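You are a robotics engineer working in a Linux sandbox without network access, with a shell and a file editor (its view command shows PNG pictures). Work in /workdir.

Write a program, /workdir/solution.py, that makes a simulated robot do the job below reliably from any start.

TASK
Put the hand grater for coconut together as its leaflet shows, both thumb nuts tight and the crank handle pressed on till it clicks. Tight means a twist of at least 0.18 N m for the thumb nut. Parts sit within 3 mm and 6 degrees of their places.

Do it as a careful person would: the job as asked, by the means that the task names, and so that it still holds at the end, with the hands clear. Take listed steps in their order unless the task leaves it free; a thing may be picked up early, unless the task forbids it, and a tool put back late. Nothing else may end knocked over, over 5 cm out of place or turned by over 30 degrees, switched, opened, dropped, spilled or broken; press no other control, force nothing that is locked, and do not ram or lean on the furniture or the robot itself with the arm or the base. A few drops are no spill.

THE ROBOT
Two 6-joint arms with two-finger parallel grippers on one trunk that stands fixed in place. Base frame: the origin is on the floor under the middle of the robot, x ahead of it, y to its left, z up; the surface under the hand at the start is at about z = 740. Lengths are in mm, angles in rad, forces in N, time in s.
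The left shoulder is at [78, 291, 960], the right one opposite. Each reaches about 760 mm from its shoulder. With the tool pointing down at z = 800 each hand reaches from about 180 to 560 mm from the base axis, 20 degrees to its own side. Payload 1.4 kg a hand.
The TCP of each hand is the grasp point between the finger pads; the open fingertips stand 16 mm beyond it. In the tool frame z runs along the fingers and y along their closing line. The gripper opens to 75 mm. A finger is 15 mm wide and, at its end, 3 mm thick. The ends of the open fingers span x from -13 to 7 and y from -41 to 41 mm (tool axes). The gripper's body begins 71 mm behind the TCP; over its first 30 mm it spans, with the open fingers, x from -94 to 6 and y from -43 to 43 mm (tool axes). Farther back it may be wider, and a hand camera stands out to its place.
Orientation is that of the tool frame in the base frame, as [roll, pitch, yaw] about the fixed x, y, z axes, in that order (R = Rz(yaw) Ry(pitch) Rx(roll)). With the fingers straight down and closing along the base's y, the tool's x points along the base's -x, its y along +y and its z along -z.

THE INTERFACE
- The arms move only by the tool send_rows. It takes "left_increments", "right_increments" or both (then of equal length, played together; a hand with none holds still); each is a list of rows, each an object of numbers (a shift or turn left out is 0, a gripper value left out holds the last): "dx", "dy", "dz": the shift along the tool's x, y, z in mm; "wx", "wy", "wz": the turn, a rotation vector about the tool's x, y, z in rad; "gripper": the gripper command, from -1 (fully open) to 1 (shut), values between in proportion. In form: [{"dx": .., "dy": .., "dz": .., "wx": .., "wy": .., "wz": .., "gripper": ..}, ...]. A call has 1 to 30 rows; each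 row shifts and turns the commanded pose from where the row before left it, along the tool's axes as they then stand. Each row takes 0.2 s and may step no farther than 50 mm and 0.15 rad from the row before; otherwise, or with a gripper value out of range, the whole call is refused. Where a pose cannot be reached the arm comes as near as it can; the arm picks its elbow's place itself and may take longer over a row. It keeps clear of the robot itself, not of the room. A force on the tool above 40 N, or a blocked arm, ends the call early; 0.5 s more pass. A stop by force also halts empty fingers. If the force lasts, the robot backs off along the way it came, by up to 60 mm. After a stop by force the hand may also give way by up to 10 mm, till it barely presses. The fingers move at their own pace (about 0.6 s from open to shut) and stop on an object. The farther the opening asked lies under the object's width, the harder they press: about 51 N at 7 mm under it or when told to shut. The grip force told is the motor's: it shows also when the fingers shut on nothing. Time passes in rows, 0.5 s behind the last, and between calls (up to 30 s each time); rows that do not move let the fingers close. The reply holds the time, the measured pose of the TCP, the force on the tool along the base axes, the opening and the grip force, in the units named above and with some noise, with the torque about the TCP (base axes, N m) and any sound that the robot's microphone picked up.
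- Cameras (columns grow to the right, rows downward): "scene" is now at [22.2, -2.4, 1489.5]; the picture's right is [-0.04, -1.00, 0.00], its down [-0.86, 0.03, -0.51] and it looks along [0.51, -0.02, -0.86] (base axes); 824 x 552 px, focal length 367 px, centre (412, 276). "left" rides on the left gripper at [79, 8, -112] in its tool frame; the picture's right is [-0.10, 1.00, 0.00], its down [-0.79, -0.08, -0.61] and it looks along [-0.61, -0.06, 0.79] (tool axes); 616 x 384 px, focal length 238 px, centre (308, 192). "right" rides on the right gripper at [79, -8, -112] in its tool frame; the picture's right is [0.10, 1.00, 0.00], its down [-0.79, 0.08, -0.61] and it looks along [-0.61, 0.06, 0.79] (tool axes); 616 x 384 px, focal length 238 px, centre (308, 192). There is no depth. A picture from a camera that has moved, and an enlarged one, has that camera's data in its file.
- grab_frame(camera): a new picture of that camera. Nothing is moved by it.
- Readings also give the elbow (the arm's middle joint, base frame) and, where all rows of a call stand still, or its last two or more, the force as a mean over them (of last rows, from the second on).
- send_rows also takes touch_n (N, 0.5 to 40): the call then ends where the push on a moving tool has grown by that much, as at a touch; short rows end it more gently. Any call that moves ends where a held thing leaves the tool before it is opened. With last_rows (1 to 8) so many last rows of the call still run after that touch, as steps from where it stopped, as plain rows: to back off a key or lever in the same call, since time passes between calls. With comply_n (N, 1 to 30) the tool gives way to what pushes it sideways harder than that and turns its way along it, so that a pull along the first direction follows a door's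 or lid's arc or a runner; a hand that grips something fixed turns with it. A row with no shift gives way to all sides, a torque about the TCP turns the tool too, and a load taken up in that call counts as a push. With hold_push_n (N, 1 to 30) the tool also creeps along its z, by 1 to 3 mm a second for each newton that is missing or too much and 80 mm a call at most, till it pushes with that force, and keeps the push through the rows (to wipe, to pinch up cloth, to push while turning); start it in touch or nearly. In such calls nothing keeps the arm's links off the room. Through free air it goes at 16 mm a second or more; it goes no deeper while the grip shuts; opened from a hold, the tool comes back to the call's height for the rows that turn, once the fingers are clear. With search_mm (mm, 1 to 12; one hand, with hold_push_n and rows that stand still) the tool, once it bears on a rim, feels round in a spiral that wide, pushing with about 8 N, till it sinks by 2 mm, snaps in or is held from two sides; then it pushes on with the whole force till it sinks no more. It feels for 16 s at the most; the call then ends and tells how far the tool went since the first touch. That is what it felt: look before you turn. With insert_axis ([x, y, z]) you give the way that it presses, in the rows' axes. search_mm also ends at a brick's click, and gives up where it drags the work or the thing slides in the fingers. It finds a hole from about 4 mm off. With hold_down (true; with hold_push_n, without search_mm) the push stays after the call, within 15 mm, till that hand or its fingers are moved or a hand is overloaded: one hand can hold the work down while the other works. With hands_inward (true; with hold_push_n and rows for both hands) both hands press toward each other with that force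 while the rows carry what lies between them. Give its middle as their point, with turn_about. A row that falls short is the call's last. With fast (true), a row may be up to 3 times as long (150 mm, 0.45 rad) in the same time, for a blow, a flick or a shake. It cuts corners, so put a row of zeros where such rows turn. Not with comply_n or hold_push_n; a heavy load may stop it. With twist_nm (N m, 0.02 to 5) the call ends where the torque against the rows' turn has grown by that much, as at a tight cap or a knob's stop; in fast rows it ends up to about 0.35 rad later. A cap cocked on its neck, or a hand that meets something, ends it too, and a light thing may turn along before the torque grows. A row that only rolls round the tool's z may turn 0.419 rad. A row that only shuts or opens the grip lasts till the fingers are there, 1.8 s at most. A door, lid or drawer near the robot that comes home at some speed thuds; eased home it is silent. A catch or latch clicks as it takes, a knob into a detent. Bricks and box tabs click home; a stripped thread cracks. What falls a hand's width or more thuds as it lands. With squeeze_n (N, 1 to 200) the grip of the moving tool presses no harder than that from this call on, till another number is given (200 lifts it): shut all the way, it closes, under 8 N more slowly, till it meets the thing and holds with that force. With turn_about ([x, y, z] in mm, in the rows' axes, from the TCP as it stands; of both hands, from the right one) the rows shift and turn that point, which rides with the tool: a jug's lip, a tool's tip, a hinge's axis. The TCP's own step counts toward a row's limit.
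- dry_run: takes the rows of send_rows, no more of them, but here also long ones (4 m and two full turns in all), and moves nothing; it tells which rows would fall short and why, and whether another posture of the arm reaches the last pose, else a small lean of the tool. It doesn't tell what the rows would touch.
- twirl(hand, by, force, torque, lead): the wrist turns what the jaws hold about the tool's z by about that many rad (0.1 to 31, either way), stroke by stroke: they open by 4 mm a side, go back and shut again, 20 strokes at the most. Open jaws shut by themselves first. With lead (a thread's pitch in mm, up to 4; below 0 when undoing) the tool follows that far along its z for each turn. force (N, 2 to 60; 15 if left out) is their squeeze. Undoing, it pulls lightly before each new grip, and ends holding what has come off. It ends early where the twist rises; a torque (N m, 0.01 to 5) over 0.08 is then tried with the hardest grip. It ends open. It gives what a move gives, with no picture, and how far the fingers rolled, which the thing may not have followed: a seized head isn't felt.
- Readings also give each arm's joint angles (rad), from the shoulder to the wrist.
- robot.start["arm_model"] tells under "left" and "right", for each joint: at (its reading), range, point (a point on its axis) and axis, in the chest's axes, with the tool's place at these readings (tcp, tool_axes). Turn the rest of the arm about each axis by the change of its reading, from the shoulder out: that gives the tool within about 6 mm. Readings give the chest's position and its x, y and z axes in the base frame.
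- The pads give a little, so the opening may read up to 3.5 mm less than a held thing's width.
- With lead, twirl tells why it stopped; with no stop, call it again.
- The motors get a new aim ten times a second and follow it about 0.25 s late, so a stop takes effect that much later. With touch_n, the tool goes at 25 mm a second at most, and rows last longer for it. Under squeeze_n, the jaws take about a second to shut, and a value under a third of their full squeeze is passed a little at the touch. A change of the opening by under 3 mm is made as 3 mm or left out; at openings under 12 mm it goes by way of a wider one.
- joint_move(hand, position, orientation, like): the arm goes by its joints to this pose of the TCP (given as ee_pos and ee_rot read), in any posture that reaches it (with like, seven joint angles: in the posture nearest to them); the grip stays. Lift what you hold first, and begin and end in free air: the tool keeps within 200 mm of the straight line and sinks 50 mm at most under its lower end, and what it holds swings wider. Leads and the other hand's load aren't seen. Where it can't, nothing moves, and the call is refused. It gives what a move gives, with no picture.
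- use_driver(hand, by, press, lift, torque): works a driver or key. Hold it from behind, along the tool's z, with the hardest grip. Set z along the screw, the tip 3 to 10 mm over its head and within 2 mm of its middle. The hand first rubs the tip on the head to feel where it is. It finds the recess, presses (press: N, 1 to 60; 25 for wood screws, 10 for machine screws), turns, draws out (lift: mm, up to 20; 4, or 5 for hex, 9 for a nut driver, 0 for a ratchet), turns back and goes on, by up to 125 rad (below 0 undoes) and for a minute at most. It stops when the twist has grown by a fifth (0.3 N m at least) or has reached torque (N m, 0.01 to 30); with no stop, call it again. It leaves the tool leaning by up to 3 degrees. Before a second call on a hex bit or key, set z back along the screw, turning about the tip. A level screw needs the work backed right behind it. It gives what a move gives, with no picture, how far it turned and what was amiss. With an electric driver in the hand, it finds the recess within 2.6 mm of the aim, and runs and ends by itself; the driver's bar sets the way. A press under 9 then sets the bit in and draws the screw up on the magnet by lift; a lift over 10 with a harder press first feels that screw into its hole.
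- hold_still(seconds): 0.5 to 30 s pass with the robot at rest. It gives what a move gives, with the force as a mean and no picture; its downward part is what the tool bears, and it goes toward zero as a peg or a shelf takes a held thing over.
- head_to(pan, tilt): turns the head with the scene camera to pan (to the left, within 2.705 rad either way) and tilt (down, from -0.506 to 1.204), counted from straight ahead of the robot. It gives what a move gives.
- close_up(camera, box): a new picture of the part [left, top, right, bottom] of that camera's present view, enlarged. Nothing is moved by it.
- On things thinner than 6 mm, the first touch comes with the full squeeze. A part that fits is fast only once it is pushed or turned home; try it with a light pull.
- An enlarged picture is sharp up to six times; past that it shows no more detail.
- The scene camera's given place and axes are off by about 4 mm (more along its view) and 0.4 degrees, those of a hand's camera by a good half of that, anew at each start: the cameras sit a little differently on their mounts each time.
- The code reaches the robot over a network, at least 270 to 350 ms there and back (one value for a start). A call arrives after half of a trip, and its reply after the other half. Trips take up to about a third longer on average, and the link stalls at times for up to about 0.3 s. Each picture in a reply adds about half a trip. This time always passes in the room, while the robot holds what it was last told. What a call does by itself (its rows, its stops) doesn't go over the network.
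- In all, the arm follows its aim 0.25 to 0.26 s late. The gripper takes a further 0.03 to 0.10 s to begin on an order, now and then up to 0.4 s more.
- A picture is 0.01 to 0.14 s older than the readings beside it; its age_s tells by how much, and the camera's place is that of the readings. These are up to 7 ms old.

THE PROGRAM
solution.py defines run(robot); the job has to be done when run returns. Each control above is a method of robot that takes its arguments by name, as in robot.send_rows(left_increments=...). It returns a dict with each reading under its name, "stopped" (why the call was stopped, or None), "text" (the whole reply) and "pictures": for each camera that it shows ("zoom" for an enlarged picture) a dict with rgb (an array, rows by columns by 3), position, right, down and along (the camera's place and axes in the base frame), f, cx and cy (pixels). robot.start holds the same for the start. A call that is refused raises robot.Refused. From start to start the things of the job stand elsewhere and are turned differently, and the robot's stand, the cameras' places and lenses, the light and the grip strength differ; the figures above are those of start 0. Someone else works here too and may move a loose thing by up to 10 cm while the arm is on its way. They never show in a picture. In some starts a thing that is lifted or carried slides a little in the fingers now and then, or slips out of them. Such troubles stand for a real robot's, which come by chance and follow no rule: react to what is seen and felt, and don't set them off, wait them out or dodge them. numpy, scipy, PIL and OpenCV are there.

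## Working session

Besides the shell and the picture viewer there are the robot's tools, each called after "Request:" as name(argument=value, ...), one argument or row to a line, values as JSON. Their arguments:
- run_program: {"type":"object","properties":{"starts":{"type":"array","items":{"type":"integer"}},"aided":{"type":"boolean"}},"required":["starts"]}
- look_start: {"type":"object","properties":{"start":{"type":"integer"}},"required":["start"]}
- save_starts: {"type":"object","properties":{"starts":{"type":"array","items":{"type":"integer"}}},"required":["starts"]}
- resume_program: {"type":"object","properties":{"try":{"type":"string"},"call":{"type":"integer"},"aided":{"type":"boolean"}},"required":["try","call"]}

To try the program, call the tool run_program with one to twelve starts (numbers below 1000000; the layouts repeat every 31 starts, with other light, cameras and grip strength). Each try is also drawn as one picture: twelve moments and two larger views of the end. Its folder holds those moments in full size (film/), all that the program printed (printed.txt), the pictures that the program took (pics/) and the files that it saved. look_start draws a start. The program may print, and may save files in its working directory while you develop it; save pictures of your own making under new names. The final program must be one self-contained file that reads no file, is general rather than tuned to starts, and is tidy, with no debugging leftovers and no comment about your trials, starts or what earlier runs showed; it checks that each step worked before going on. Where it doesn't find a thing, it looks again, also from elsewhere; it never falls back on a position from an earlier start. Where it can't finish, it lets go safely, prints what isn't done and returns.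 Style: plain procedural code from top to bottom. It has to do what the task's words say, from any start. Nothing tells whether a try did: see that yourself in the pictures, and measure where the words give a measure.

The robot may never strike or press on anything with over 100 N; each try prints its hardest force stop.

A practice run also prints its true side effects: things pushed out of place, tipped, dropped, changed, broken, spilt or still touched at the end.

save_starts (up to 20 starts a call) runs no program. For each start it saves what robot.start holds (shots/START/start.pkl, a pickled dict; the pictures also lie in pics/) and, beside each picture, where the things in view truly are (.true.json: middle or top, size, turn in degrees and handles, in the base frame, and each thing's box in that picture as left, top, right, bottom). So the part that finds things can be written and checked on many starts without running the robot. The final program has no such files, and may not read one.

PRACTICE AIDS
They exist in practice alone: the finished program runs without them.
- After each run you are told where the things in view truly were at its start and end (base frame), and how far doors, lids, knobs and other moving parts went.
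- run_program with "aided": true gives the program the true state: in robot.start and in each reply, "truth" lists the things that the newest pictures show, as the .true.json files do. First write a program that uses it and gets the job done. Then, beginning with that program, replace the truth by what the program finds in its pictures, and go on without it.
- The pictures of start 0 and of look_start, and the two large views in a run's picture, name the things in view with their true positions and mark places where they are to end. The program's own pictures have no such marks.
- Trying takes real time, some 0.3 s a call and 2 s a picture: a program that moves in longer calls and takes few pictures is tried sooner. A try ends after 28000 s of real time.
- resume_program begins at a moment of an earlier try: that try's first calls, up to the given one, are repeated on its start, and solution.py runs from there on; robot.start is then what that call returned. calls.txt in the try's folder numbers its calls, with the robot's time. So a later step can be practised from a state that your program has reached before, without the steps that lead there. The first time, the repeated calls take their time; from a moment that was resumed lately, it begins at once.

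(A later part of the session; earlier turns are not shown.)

View /workdir/runs/001_start0/pics/001_zoom.png

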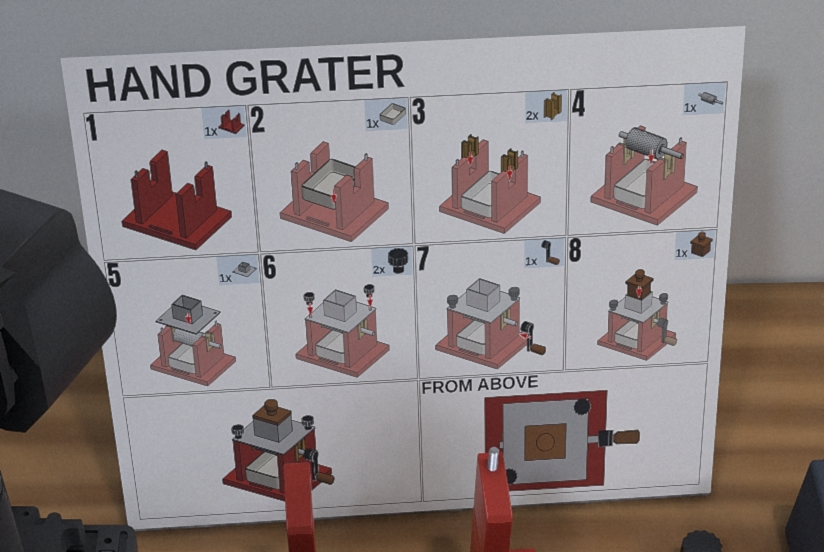

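View /workdir/runs/001_start0/pics/002_zoom.png

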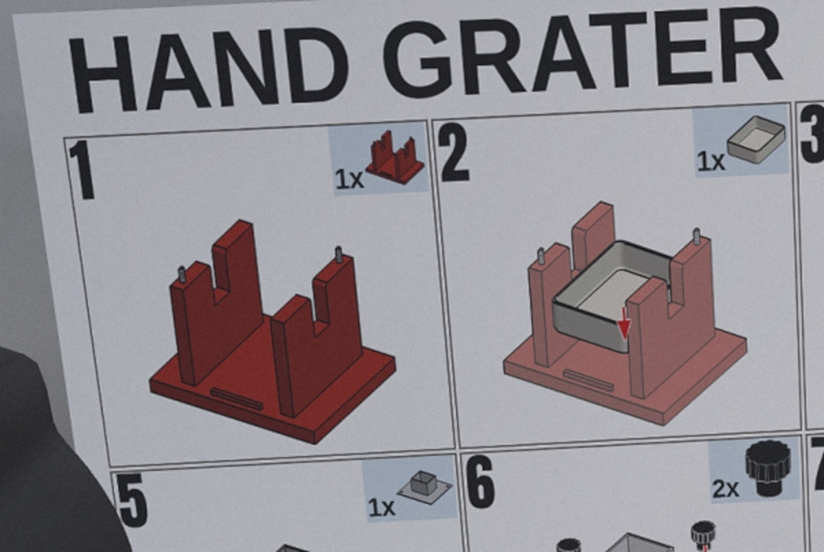

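View /workdir/runs/001_start0/pics/003_zoom.png

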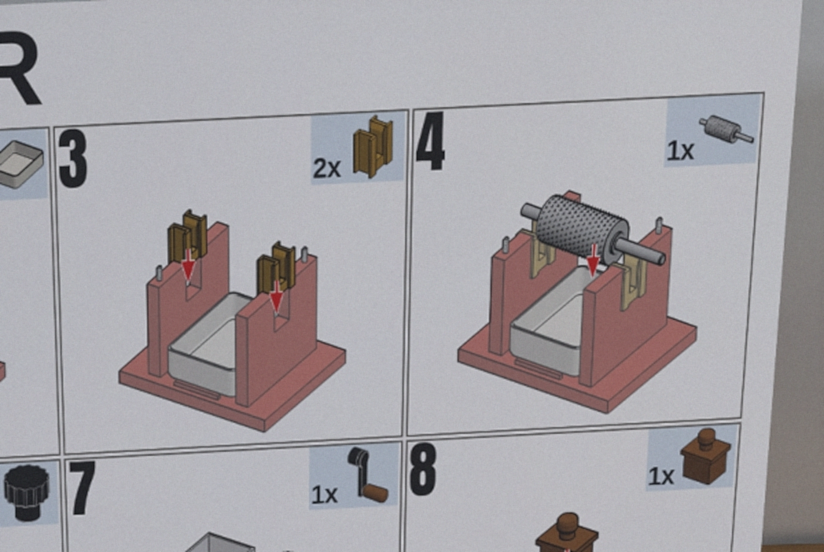

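View /workdir/runs/001_start0/pics/004_zoom.png

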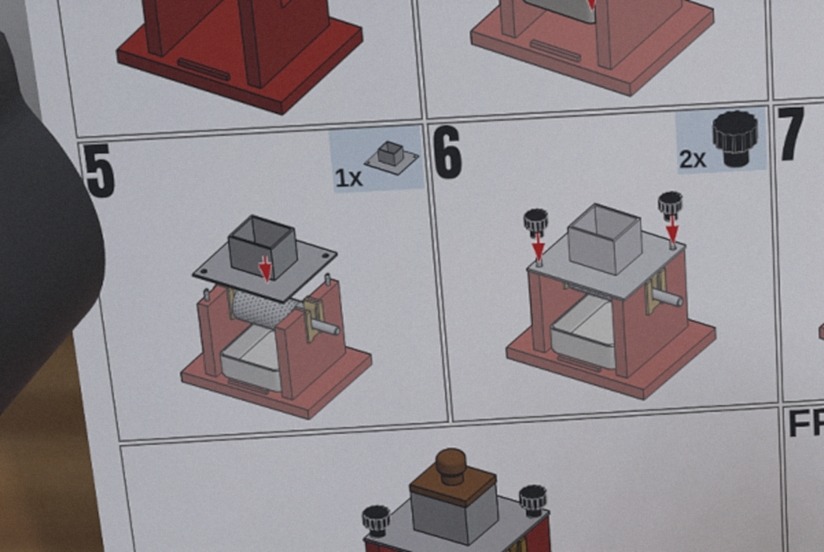

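View /workdir/runs/001_start0/pics/005_zoom.png

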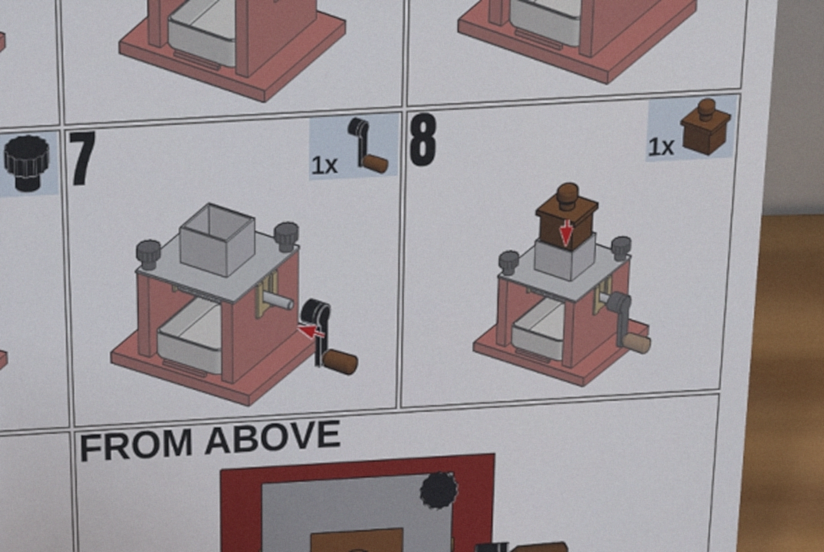

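View /workdir/runs/001_start0/film.png

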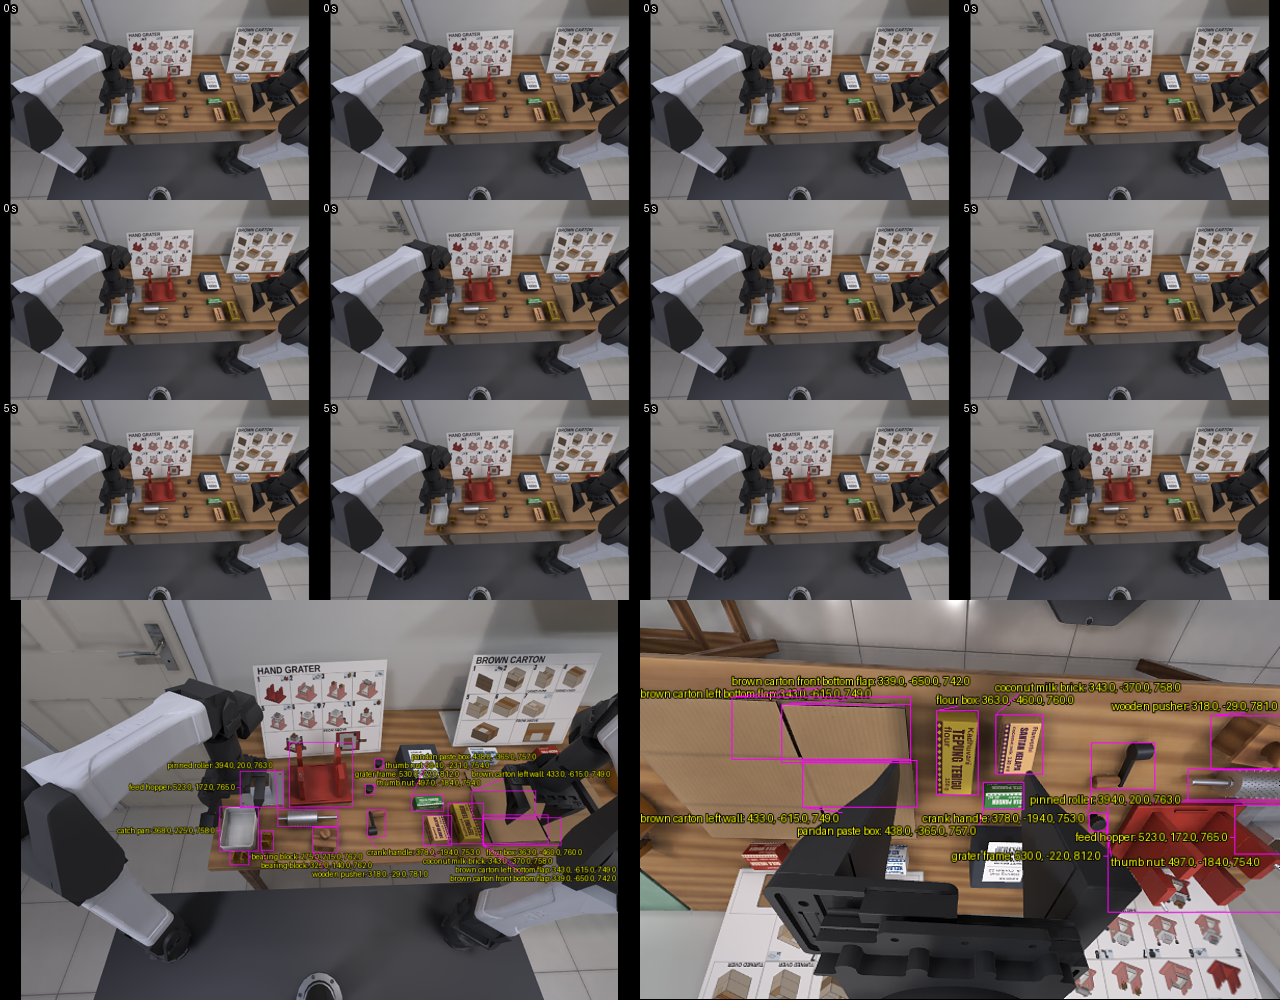

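View /workdir/runs/001_start0/pics/006_zoom.png

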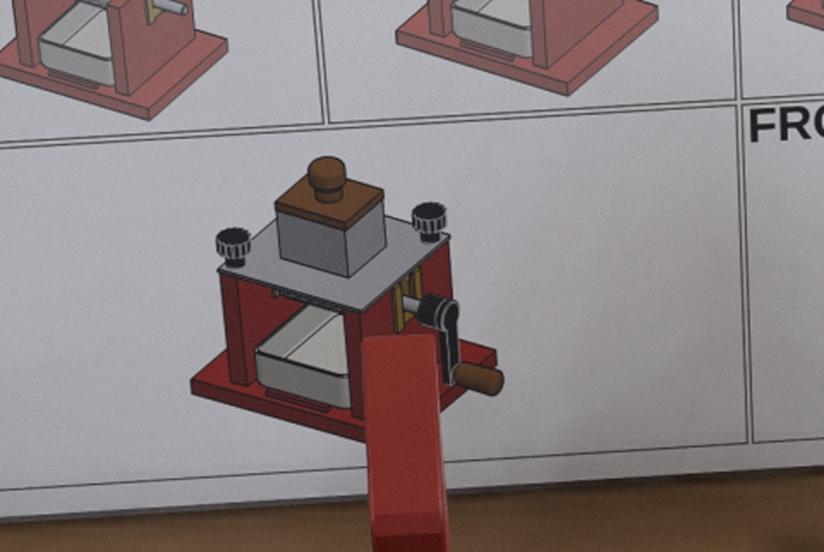

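View /workdir/runs/001_start0/pics/007_zoom.png

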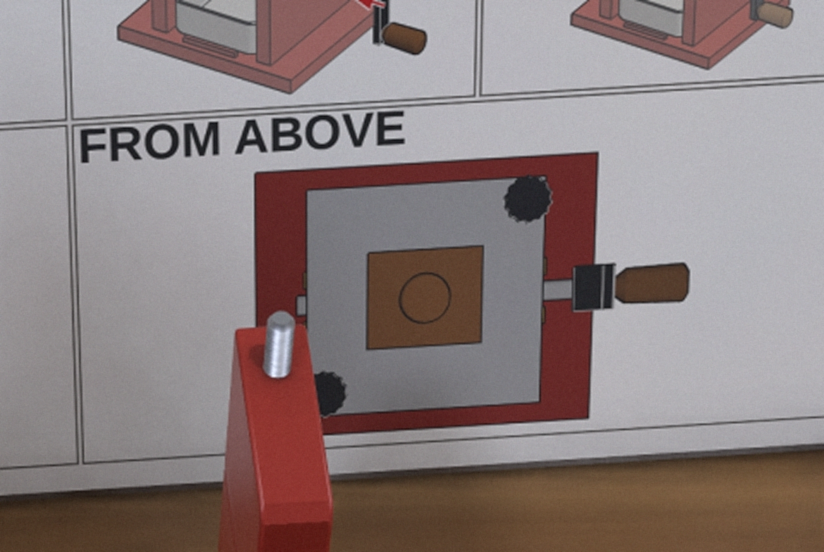

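View /workdir/runs/001_start0/pics/008_zoom.png

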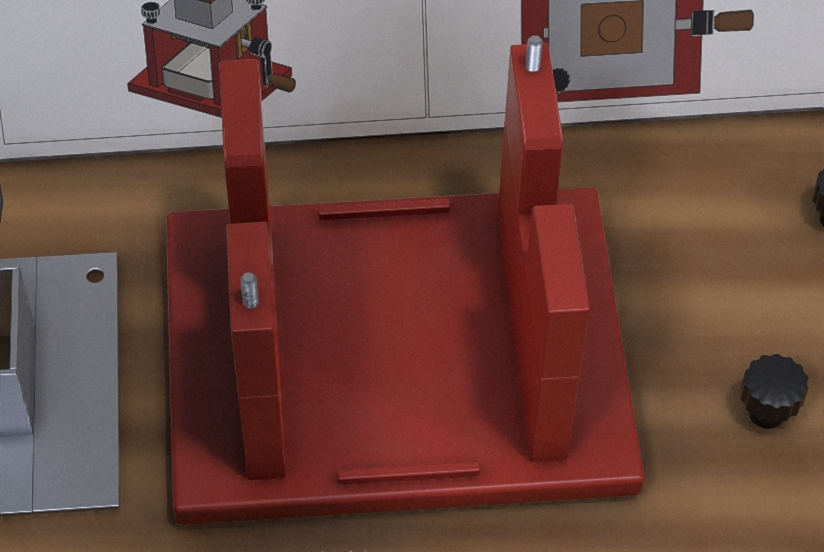

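View /workdir/runs/001_start0/pics/009_zoom.png

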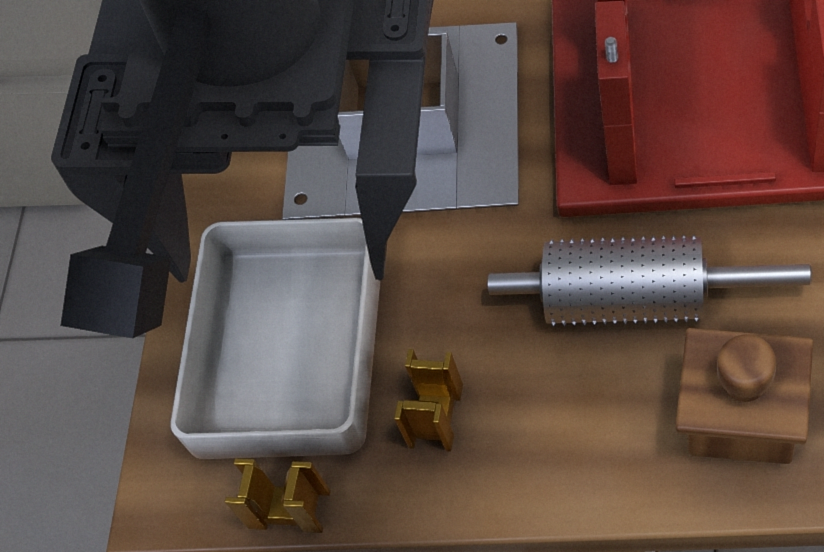

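View /workdir/runs/001_start0/pics/010_zoom.png

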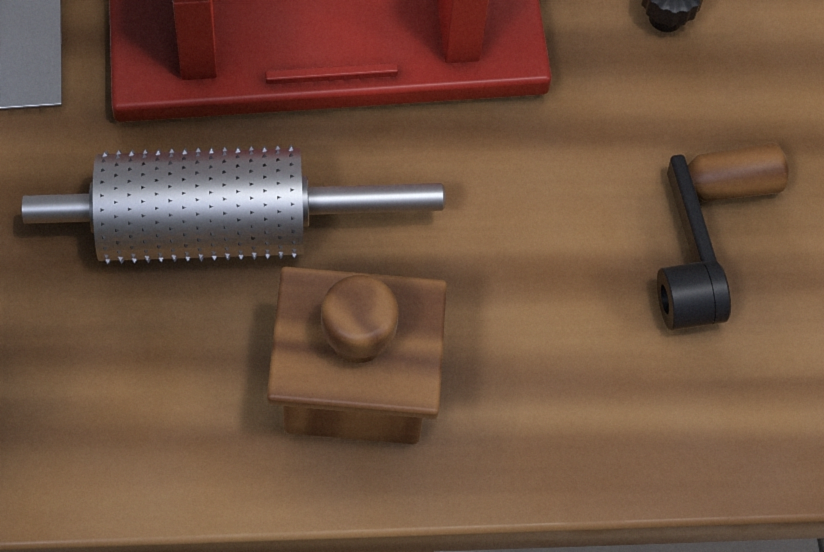

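```bash
cd /workdir; python3 - <<'E'
import json,pickle
for s in range(20):
    T={}
    d=pickle.load(open(f'shots/{s}/start.pkl','rb'))
    L=[]
    for c in ['scene','left','right']:
        for t in json.load(open(f'shots/{s}/pics/000_{c}.true.json'))['things']:
            k=(t['name'],tuple(t['centre']))
            if k not in T: T[k]=t
    print('---',s, d['left_ee_pos'],d['right_ee_pos'],d['text'].split('\n')[-3:])
    print('; '.join(f"{t['name'].split()[-1]} {[int(x) for x in t['centre']]} {t.get('yaw')} {t.get('tilt') or ''}" for k,t in T.items() if t['name'] in ['grater frame','catch pan','bearing block','pinned roller','feed hopper','wooden pusher','crank handle','thumb nut']))
    print('   sizes',set(str(t['size']) for k,t in T.items() if t['name'] in ['grater frame']), [t['name'] for t in T.values() if t['name'] not in ['grater frame','catch pan','bearing block','pinned roller','feed hopper','wooden pusher','crank handle','thumb nut'] and 'carton' not in t['name']])
E
```

```text
--- 0 [295.7, 155.8, 989.5] [259.9, -460.9, 987.5] ['chest position: [-0.0, -0.1, 959.9]', 'chest axes: [[1.0, 0.0004, 0.0], [-0.0004, 1.0, 0.0], [0.0, 0.0, 1.0]]', 'head pan, tilt: [-0.035, 1.033]']
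frame [530, -22, 812] 92.0 ; pan [368, 225, 758] -90.0 ; block [275, 215, 762] -5.0 ; block [325, 140, 762] 84.0 ; roller [394, 20, 763] -180.0 90; hopper [523, 172, 765] -88.0 ; pusher [318, -29, 781] 83.0 ; handle [378, -194, 753] 6.0 88; nut [497, -184, 754] -178.0 ; nut [604, -231, 754] -161.0 
   sizes {'[200.0, 160.0, 144.0]'} ['flour box', 'coconut milk brick', 'pandan paste box']
--- 1 [262.4, 73.5, 988.7] [251.6, -471.3, 1017.4] ['chest position: [-0.0, -0.0, 960.2]', 'chest axes: [[1.0, 0.0004, 0.0], [-0.0004, 1.0, 0.0], [0.0, 0.0, 1.0]]', 'head pan, tilt: [0.002, 1.056]']
frame [503, 27, 812] -85.0 ; pan [311, 216, 758] -175.0 ; block [276, 115, 762] -96.0 ; block [257, -60, 762] 148.0 ; roller [352, 36, 763] -177.0 90; hopper [521, 226, 765] 176.0 ; pusher [522, -227, 781] 175.0 ; handle [274, -188, 753] 9.0 88; nut [494, -138, 754] 133.0 ; nut [389, -240, 754] -125.0 
   sizes {'[200.0, 160.0, 144.0]'} ['flour box', 'coconut milk brick', 'pandan paste box']
--- 2 [290.4, 165.2, 989.5] [311.2, -120.8, 989.3] ['right_elbow: [140.0, -251.0, 1213.8]', 'chest position: [-0.2, 0.1, 960.1]', 'chest axes: [[1.0, 0.0004, 0.0], [-0.0004, 1.0, 0.0], [0.0, 0.0, 1.0]]']
frame [545, 36, 812] 175.0 ; pan [365, 284, 758] -172.0 ; block [422, 175, 762] 88.0 ; block [312, 58, 762] 11.0 ; roller [388, 56, 763] 180.0 90; hopper [563, 222, 765] -98.0 ; pusher [465, -124, 781] 35.0 ; handle [340, -106, 753] 11.0 88; nut [314, -34, 754] -9.0 ; nut [442, -204, 754] -147.0 
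   sizes {'[200.0, 160.0, 144.0]'} ['coconut milk brick', 'pandan paste box', 'shipping label', 'flour box', 'label feeder']
--- 3 [270.9, 40.5, 989.9] [299.4, -256.5, 1011.8] ['right_elbow: [94.9, -295.1, 1224.0]', 'chest position: [-0.0, 0.1, 960.0]', 'chest axes: [[1.0, 0.0, 0.0], [0.0, 1.0, 0.0], [0.0, 0.0, 1.0]]']
frame [599, -131, 812] 79.0 ; pan [415, 130, 758] 93.0 ; block [345, -2, 762] -52.0 ; block [471, -221, 762] 177.0 ; roller [423, -70, 763] 176.0 90; hopper [582, 74, 765] -95.0 ; pusher [402, -371, 781] 171.0 ; handle [391, -274, 753] 0.0 88; nut [364, -202, 754] -143.0 ; nut [587, -362, 754] 88.0 
   sizes {'[200.0, 160.0, 144.0]'} ['coconut milk brick', 'pandan paste box', 'flour box', 'shipping label']
--- 4 [306.3, 302.2, 988.5] [259.4, -346.1, 989.0] ['right_elbow: [55.0, -299.2, 1223.1]', 'chest position: [0.1, 0.0, 960.0]', 'chest axes: [[1.0, 0.0004, 0.0], [-0.0004, 1.0, 0.0], [0.0, 0.0, 1.0]]']
frame [551, -235, 812] -90.0 ; pan [345, -13, 758] 84.0 ; block [302, -106, 762] 96.0 ; block [350, -297, 762] -176.0 ; roller [415, -227, 763] -176.0 90; hopper [538, -32, 765] -172.0 ; pusher [463, -446, 781] -94.0 ; handle [366, -415, 753] -1.0 88; nut [325, -168, 754] 88.0 ; nut [334, -519, 754] 137.0 
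   sizes {'[200.0, 160.0, 144.0]'} ['coconut milk brick', 'pandan paste box', 'shipping label', 'flour box']
--- 5 [335.1, 208.6, 989.7] [259.6, -82.7, 989.5] ['right_elbow: [115.1, -250.9, 1219.0]', 'chest position: [-0.0, 0.0, 960.1]', 'chest axes: [[1.0, 0.0, 0.0], [0.0, 1.0, 0.0], [0.0, 0.0, 1.0]]']
frame [534, -2, 812] -98.0 ; pan [352, 279, 758] -90.0 ; block [294, 158, 762] 2.0 ; block [297, 78, 762] -101.0 ; roller [394, 70, 763] 180.0 90; hopper [569, 247, 765] -89.0 ; pusher [610, -165, 781] -84.0 ; handle [415, -208, 753] -20.0 88; nut [462, 175, 754] -105.0 ; nut [360, -103, 754] 7.0 
   sizes {'[200.0, 160.0, 144.0]'} ['coconut milk brick', 'pandan paste box', 'shipping label', 'flour box']
--- 6 [291.0, 165.8, 988.3] [312.1, -119.5, 988.1] ['right_elbow: [141.0, -250.9, 1213.0]', 'chest position: [-0.1, 0.1, 960.0]', 'chest axes: [[1.0, 0.0004, 0.0], [-0.0004, 1.0, 0.0], [0.0, 0.0, 1.0]]']
frame [547, 63, 812] -87.0 ; pan [362, 291, 758] 175.0 ; block [330, 179, 762] -108.0 ; block [323, 30, 762] -72.0 ; roller [405, 39, 763] 176.0 90; hopper [543, 265, 765] -90.0 ; pusher [491, -121, 781] -119.0 ; handle [314, -127, 753] -1.0 88; nut [406, -122, 754] -63.0 ; nut [480, -222, 754] 14.0 
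   sizes {'[200.0, 160.0, 144.0]'} ['coconut milk brick', 'pandan paste box', 'shipping label', 'flour box', 'label feeder']
--- 7 [310.3, 124.3, 989.7] [272.1, -446.7, 1007.4] ['right_elbow: [96.9, -320.8, 1222.9]', 'chest position: [0.1, 0.1, 959.9]', 'chest axes: [[1.0, 0.0, 0.0], [0.0, 1.0, 0.0], [0.0, 0.0, 1.0]]']
frame [627, 98, 812] -39.0 ; pan [264, 152, 758] -40.0 ; block [355, 106, 762] -23.0 ; block [319, 30, 762] -33.0 ; roller [480, 22, 763] -141.0 90; hopper [456, 229, 765] -45.0 ; pusher [672, -107, 781] -146.0 ; handle [594, -167, 753] 42.0 88; nut [408, -4, 754] 132.0 ; nut [482, -121, 754] 41.0 
   sizes {'[200.0, 160.0, 144.0]'} []
--- 8 [257.1, 93.0, 1028.7] [301.2, -141.6, 988.4] ['right_elbow: [124.8, -264.0, 1218.0]', 'chest position: [-0.1, -0.1, 960.0]', 'chest axes: [[1.0, 0.0004, 0.0], [-0.0004, 1.0, 0.0], [0.0, 0.0, 1.0]]']
frame [573, 10, 812] -90.0 ; pan [409, 219, 758] 80.0 ; block [341, 117, 762] 17.0 ; block [370, 52, 762] 56.0 ; roller [444, 20, 763] -180.0 90; hopper [593, 218, 765] 89.0 ; pusher [505, -148, 781] -80.0 ; handle [385, -171, 753] 0.0 88; nut [353, -98, 754] 0.0 ; nut [472, -268, 754] 99.0 
   sizes {'[200.0, 160.0, 144.0]'} ['coconut milk brick', 'pandan paste box', 'flour box', 'shipping label']
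--- 9 [265.4, 68.0, 989.8] [318.9, -232.7, 1028.8] ['right_elbow: [120.0, -287.0, 1221.0]', 'chest position: [-0.0, 0.0, 960.1]', 'chest axes: [[1.0, 0.0, 0.0], [0.0, 1.0, 0.0], [0.0, 0.0, 1.0]]']
frame [494, -94, 812] -100.0 ; pan [338, 222, 758] -89.0 ; block [247, 129, 762] 28.0 ; block [261, -42, 762] -161.0 ; roller [338, 50, 763] 171.0 90; hopper [513, 147, 765] 70.0 ; pusher [325, -267, 781] -4.0 ; handle [274, -177, 753] -4.0 88; nut [360, -139, 754] -140.0 ; nut [468, -267, 754] 69.0 
   sizes {'[200.0, 160.0, 144.0]'} ['coconut milk brick', 'shipping label', 'pandan paste box', 'flour box', 'label feeder']
--- 10 [325.9, 356.2, 989.2] [316.7, -347.4, 983.7] ['chest position: [-0.1, -0.0, 960.0]', 'chest axes: [[1.0, 0.0, 0.0], [0.0, 1.0, 0.0], [0.0, 0.0, 1.0]]', 'head pan, tilt: [0.819, 0.925]']
frame [480, 383, 812] -48.0 ; pan [177, 438, 758] -36.0 ; block [210, 308, 762] -63.0 ; block [315, 164, 762] 134.0 ; roller [345, 305, 763] -141.0 90; hopper [344, 526, 765] -140.0 ; pusher [523, 196, 781] -42.0 ; handle [410, 125, 753] 22.0 88; nut [489, 74, 754] -6.0 ; nut [560, 77, 754] 131.0 
   sizes {'[200.0, 160.0, 144.0]'} ['grater leaflet']
--- 11 [298.5, 150.0, 988.0] [305.9, -133.4, 988.3] ['right_elbow: [130.9, -259.1, 1217.0]', 'chest position: [0.1, -0.1, 960.1]', 'chest axes: [[1.0, 0.0004, 0.0], [-0.0004, 1.0, 0.0], [0.0, 0.0, 1.0]]']
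frame [555, 57, 812] -92.0 ; pan [356, 252, 758] -104.0 ; block [320, -10, 762] 32.0 ; block [305, 87, 762] -131.0 ; roller [402, 62, 763] -175.0 90; hopper [560, 258, 765] -94.0 ; pusher [608, -140, 781] -115.0 ; handle [326, -102, 753] -8.0 88; nut [524, -144, 754] -103.0 ; nut [344, -188, 754] -74.0 
   sizes {'[200.0, 160.0, 144.0]'} ['coconut milk brick', 'pandan paste box', 'shipping label', 'flour box', 'label feeder']
--- 12 [158.7, 542.5, 984.7] [393.4, -301.7, 884.2] ['right_elbow: [199.0, -300.1, 1195.0]', 'chest position: [0.1, 0.0, 960.0]', 'chest axes: [[1.0, 0.0, 0.0], [0.0, 1.0, 0.0], [0.0, 0.0, 1.0]]']
frame [573, 410, 812] -90.0 ; pan [399, 627, 758] -90.0 ; block [356, 414, 762] -144.0 ; block [337, 301, 762] -93.0 ; roller [429, 447, 763] 180.0 90; hopper [575, 621, 765] -92.0 ; pusher [504, 143, 781] -153.0 ; handle [393, 217, 753] -8.0 88; nut [631, 238, 754] -72.0 ; nut [474, 259, 754] -92.0 
   sizes {'[200.0, 160.0, 144.0]'} []
--- 13 [284.0, 430.2, 986.1] [236.6, -491.1, 987.7] ['right_elbow: [88.0, -323.9, 1222.9]', 'chest position: [0.0, -0.0, 960.0]', 'chest axes: [[1.0, 0.0004, 0.0], [-0.0004, 1.0, 0.0], [0.0, 0.0, 1.0]]']
frame [546, -24, 812] -91.0 ; pan [385, 171, 758] -83.0 ; block [300, 67, 762] 49.0 ; block [303, -12, 762] -36.0 ; roller [411, -50, 763] 176.0 90; hopper [544, 173, 765] -90.0 ; pusher [535, -252, 781] 167.0 ; handle [335, -229, 753] 20.0 88; nut [546, -170, 754] 0.0 ; nut [446, -311, 754] -73.0 
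   sizes {'[200.0, 160.0, 144.0]'} ['flour box', 'coconut milk brick', 'pandan paste box']
--- 14 [320.7, 320.4, 988.4] [273.4, 1.9, 987.8] ['chest position: [0.1, 0.0, 959.9]', 'chest axes: [[1.0, 0.0, 0.0], [0.0, 1.0, 0.0], [0.0, 0.0, 1.0]]', 'head pan, tilt: [0.454, 1.035]']
frame [482, 214, 812] -94.0 ; pan [310, 425, 758] -119.0 ; block [264, 319, 762] -84.0 ; block [255, 257, 762] -37.0 ; roller [336, 237, 763] -179.0 90; hopper [506, 407, 765] -91.0 ; pusher [542, -11, 781] -84.0 ; handle [305, 53, 753] -25.0 88; nut [441, 29, 754] 30.0 ; nut [272, 181, 754] -82.0 
   sizes {'[200.0, 160.0, 144.0]'} ['coconut milk brick', 'pandan paste box', 'shipping label', 'flour box', 'label feeder', 'grater leaflet']
--- 15 [308.3, 125.4, 988.7] [304.7, -143.2, 989.8] ['chest position: [0.1, 0.0, 960.0]', 'chest axes: [[1.0, 0.0004, 0.0], [-0.0004, 1.0, 0.0], [0.0, 0.0, 1.0]]', 'head pan, tilt: [0.131, 1.028]']
frame [556, 45, 812] -88.0 ; pan [386, 254, 758] -176.0 ; block [297, 183, 762] -90.0 ; block [300, 69, 762] 101.0 ; roller [405, 77, 763] 176.0 90; hopper [548, 255, 765] -101.0 ; pusher [343, -236, 781] 33.0 ; handle [326, -120, 753] 20.0 88; nut [474, -102, 754] -176.0 ; nut [289, 119, 754] -1.0 
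   sizes {'[200.0, 160.0, 144.0]'} ['coconut milk brick', 'pandan paste box', 'shipping label', 'flour box', 'label feeder']
--- 16 [341.4, 286.0, 988.1] [308.5, -378.4, 985.6] ['chest position: [-0.1, 0.0, 960.0]', 'chest axes: [[1.0, 0.0004, 0.0], [-0.0004, 1.0, 0.0], [0.0, 0.0, 1.0]]', 'head pan, tilt: [0.41, 1.07]']
frame [501, 196, 812] -89.0 ; pan [320, 432, 758] -97.0 ; block [269, 333, 762] -54.0 ; block [253, 210, 762] -52.0 ; roller [356, 244, 763] 169.0 90; hopper [513, 396, 765] -89.0 ; pusher [315, -60, 781] -92.0 ; handle [280, 53, 753] -40.0 88; nut [409, 3, 754] 145.0 ; nut [541, -4, 754] -174.0 
   sizes {'[200.0, 160.0, 144.0]'} ['flour box']
--- 17 [260.6, 74.5, 989.3] [303.7, -251.6, 988.3] ['right_elbow: [98.8, -294.0, 1222.9]', 'chest position: [-0.1, -0.1, 960.0]', 'chest axes: [[1.0, 0.0004, 0.0], [-0.0004, 1.0, 0.0], [0.0, 0.0, 1.0]]']
frame [458, -70, 812] -100.0 ; pan [238, 165, 758] -7.0 ; block [334, 146, 762] 96.0 ; block [208, -73, 762] 18.0 ; roller [305, -27, 763] -179.0 90; hopper [455, 142, 765] -101.0 ; pusher [450, -246, 781] -110.0 ; handle [231, -220, 753] 1.0 88; nut [367, -250, 754] -110.0 ; nut [294, -295, 754] 82.0 
   sizes {'[200.0, 160.0, 144.0]'} ['shipping label', 'pandan paste box', 'coconut milk brick', 'label feeder', 'flour box', 'grater leaflet']
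--- 18 [253.9, 301.5, 1011.0] [273.5, -8.3, 988.2] ['right_elbow: [151.0, -196.0, 1196.1]', 'chest position: [0.1, -0.1, 960.0]', 'chest axes: [[1.0, 0.0, 0.0], [0.0, 1.0, 0.0], [0.0, 0.0, 1.0]]']
frame [523, 260, 812] -90.0 ; pan [383, 463, 758] -8.0 ; block [304, 317, 762] -26.0 ; block [294, 208, 762] 4.0 ; roller [375, 261, 763] -176.0 90; hopper [566, 445, 765] 0.0 ; pusher [516, 17, 781] -81.0 ; handle [314, 94, 753] 0.0 88; nut [419, 104, 754] -135.0 ; nut [354, -28, 754] -119.0 
   sizes {'[200.0, 160.0, 144.0]'} ['coconut milk brick', 'pandan paste box', 'flour box', 'shipping label', 'label feeder']
--- 19 [266.0, 64.8, 989.6] [330.7, -215.2, 989.6] ['chest position: [-0.1, -0.0, 959.9]', 'chest axes: [[1.0, 0.0, 0.0], [0.0, 1.0, 0.0], [0.0, 0.0, 1.0]]', 'head pan, tilt: [0.03, 1.026]']
frame [550, -76, 812] 82.0 ; pan [340, 177, 758] -89.0 ; block [403, 63, 762] 110.0 ; block [313, -52, 762] 31.0 ; roller [384, -77, 763] 177.0 90; hopper [564, 178, 765] -82.0 ; pusher [575, -260, 781] 89.0 ; handle [388, -288, 753] -5.0 88; nut [289, -222, 754] -166.0 ; nut [423, -218, 754] -172.0 
   sizes {'[200.0, 160.0, 144.0]'} ['coconut milk brick', 'pandan paste box', 'shipping label', 'flour box', 'label feeder']
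```

```bash
cd /workdir; mkdir -p tmp; python3 - <<'E'
from PIL import Image, ImageDraw
for g in range(4):
    W=Image.new('RGB',(824*2,552*3))
    for i in range(6):
        s=1+g*6+i
        if s>19: break
        im=Image.open(f'shots/{s}/pics/000_scene.png').convert('RGB')
        ImageDraw.Draw(im).text((5,5),str(s),fill=(255,255,0))
        W.paste(im,((i%2)*824,(i//2)*552))
    W.save(f'tmp/ov{g}.png')
E
```

```text
(no output)
```

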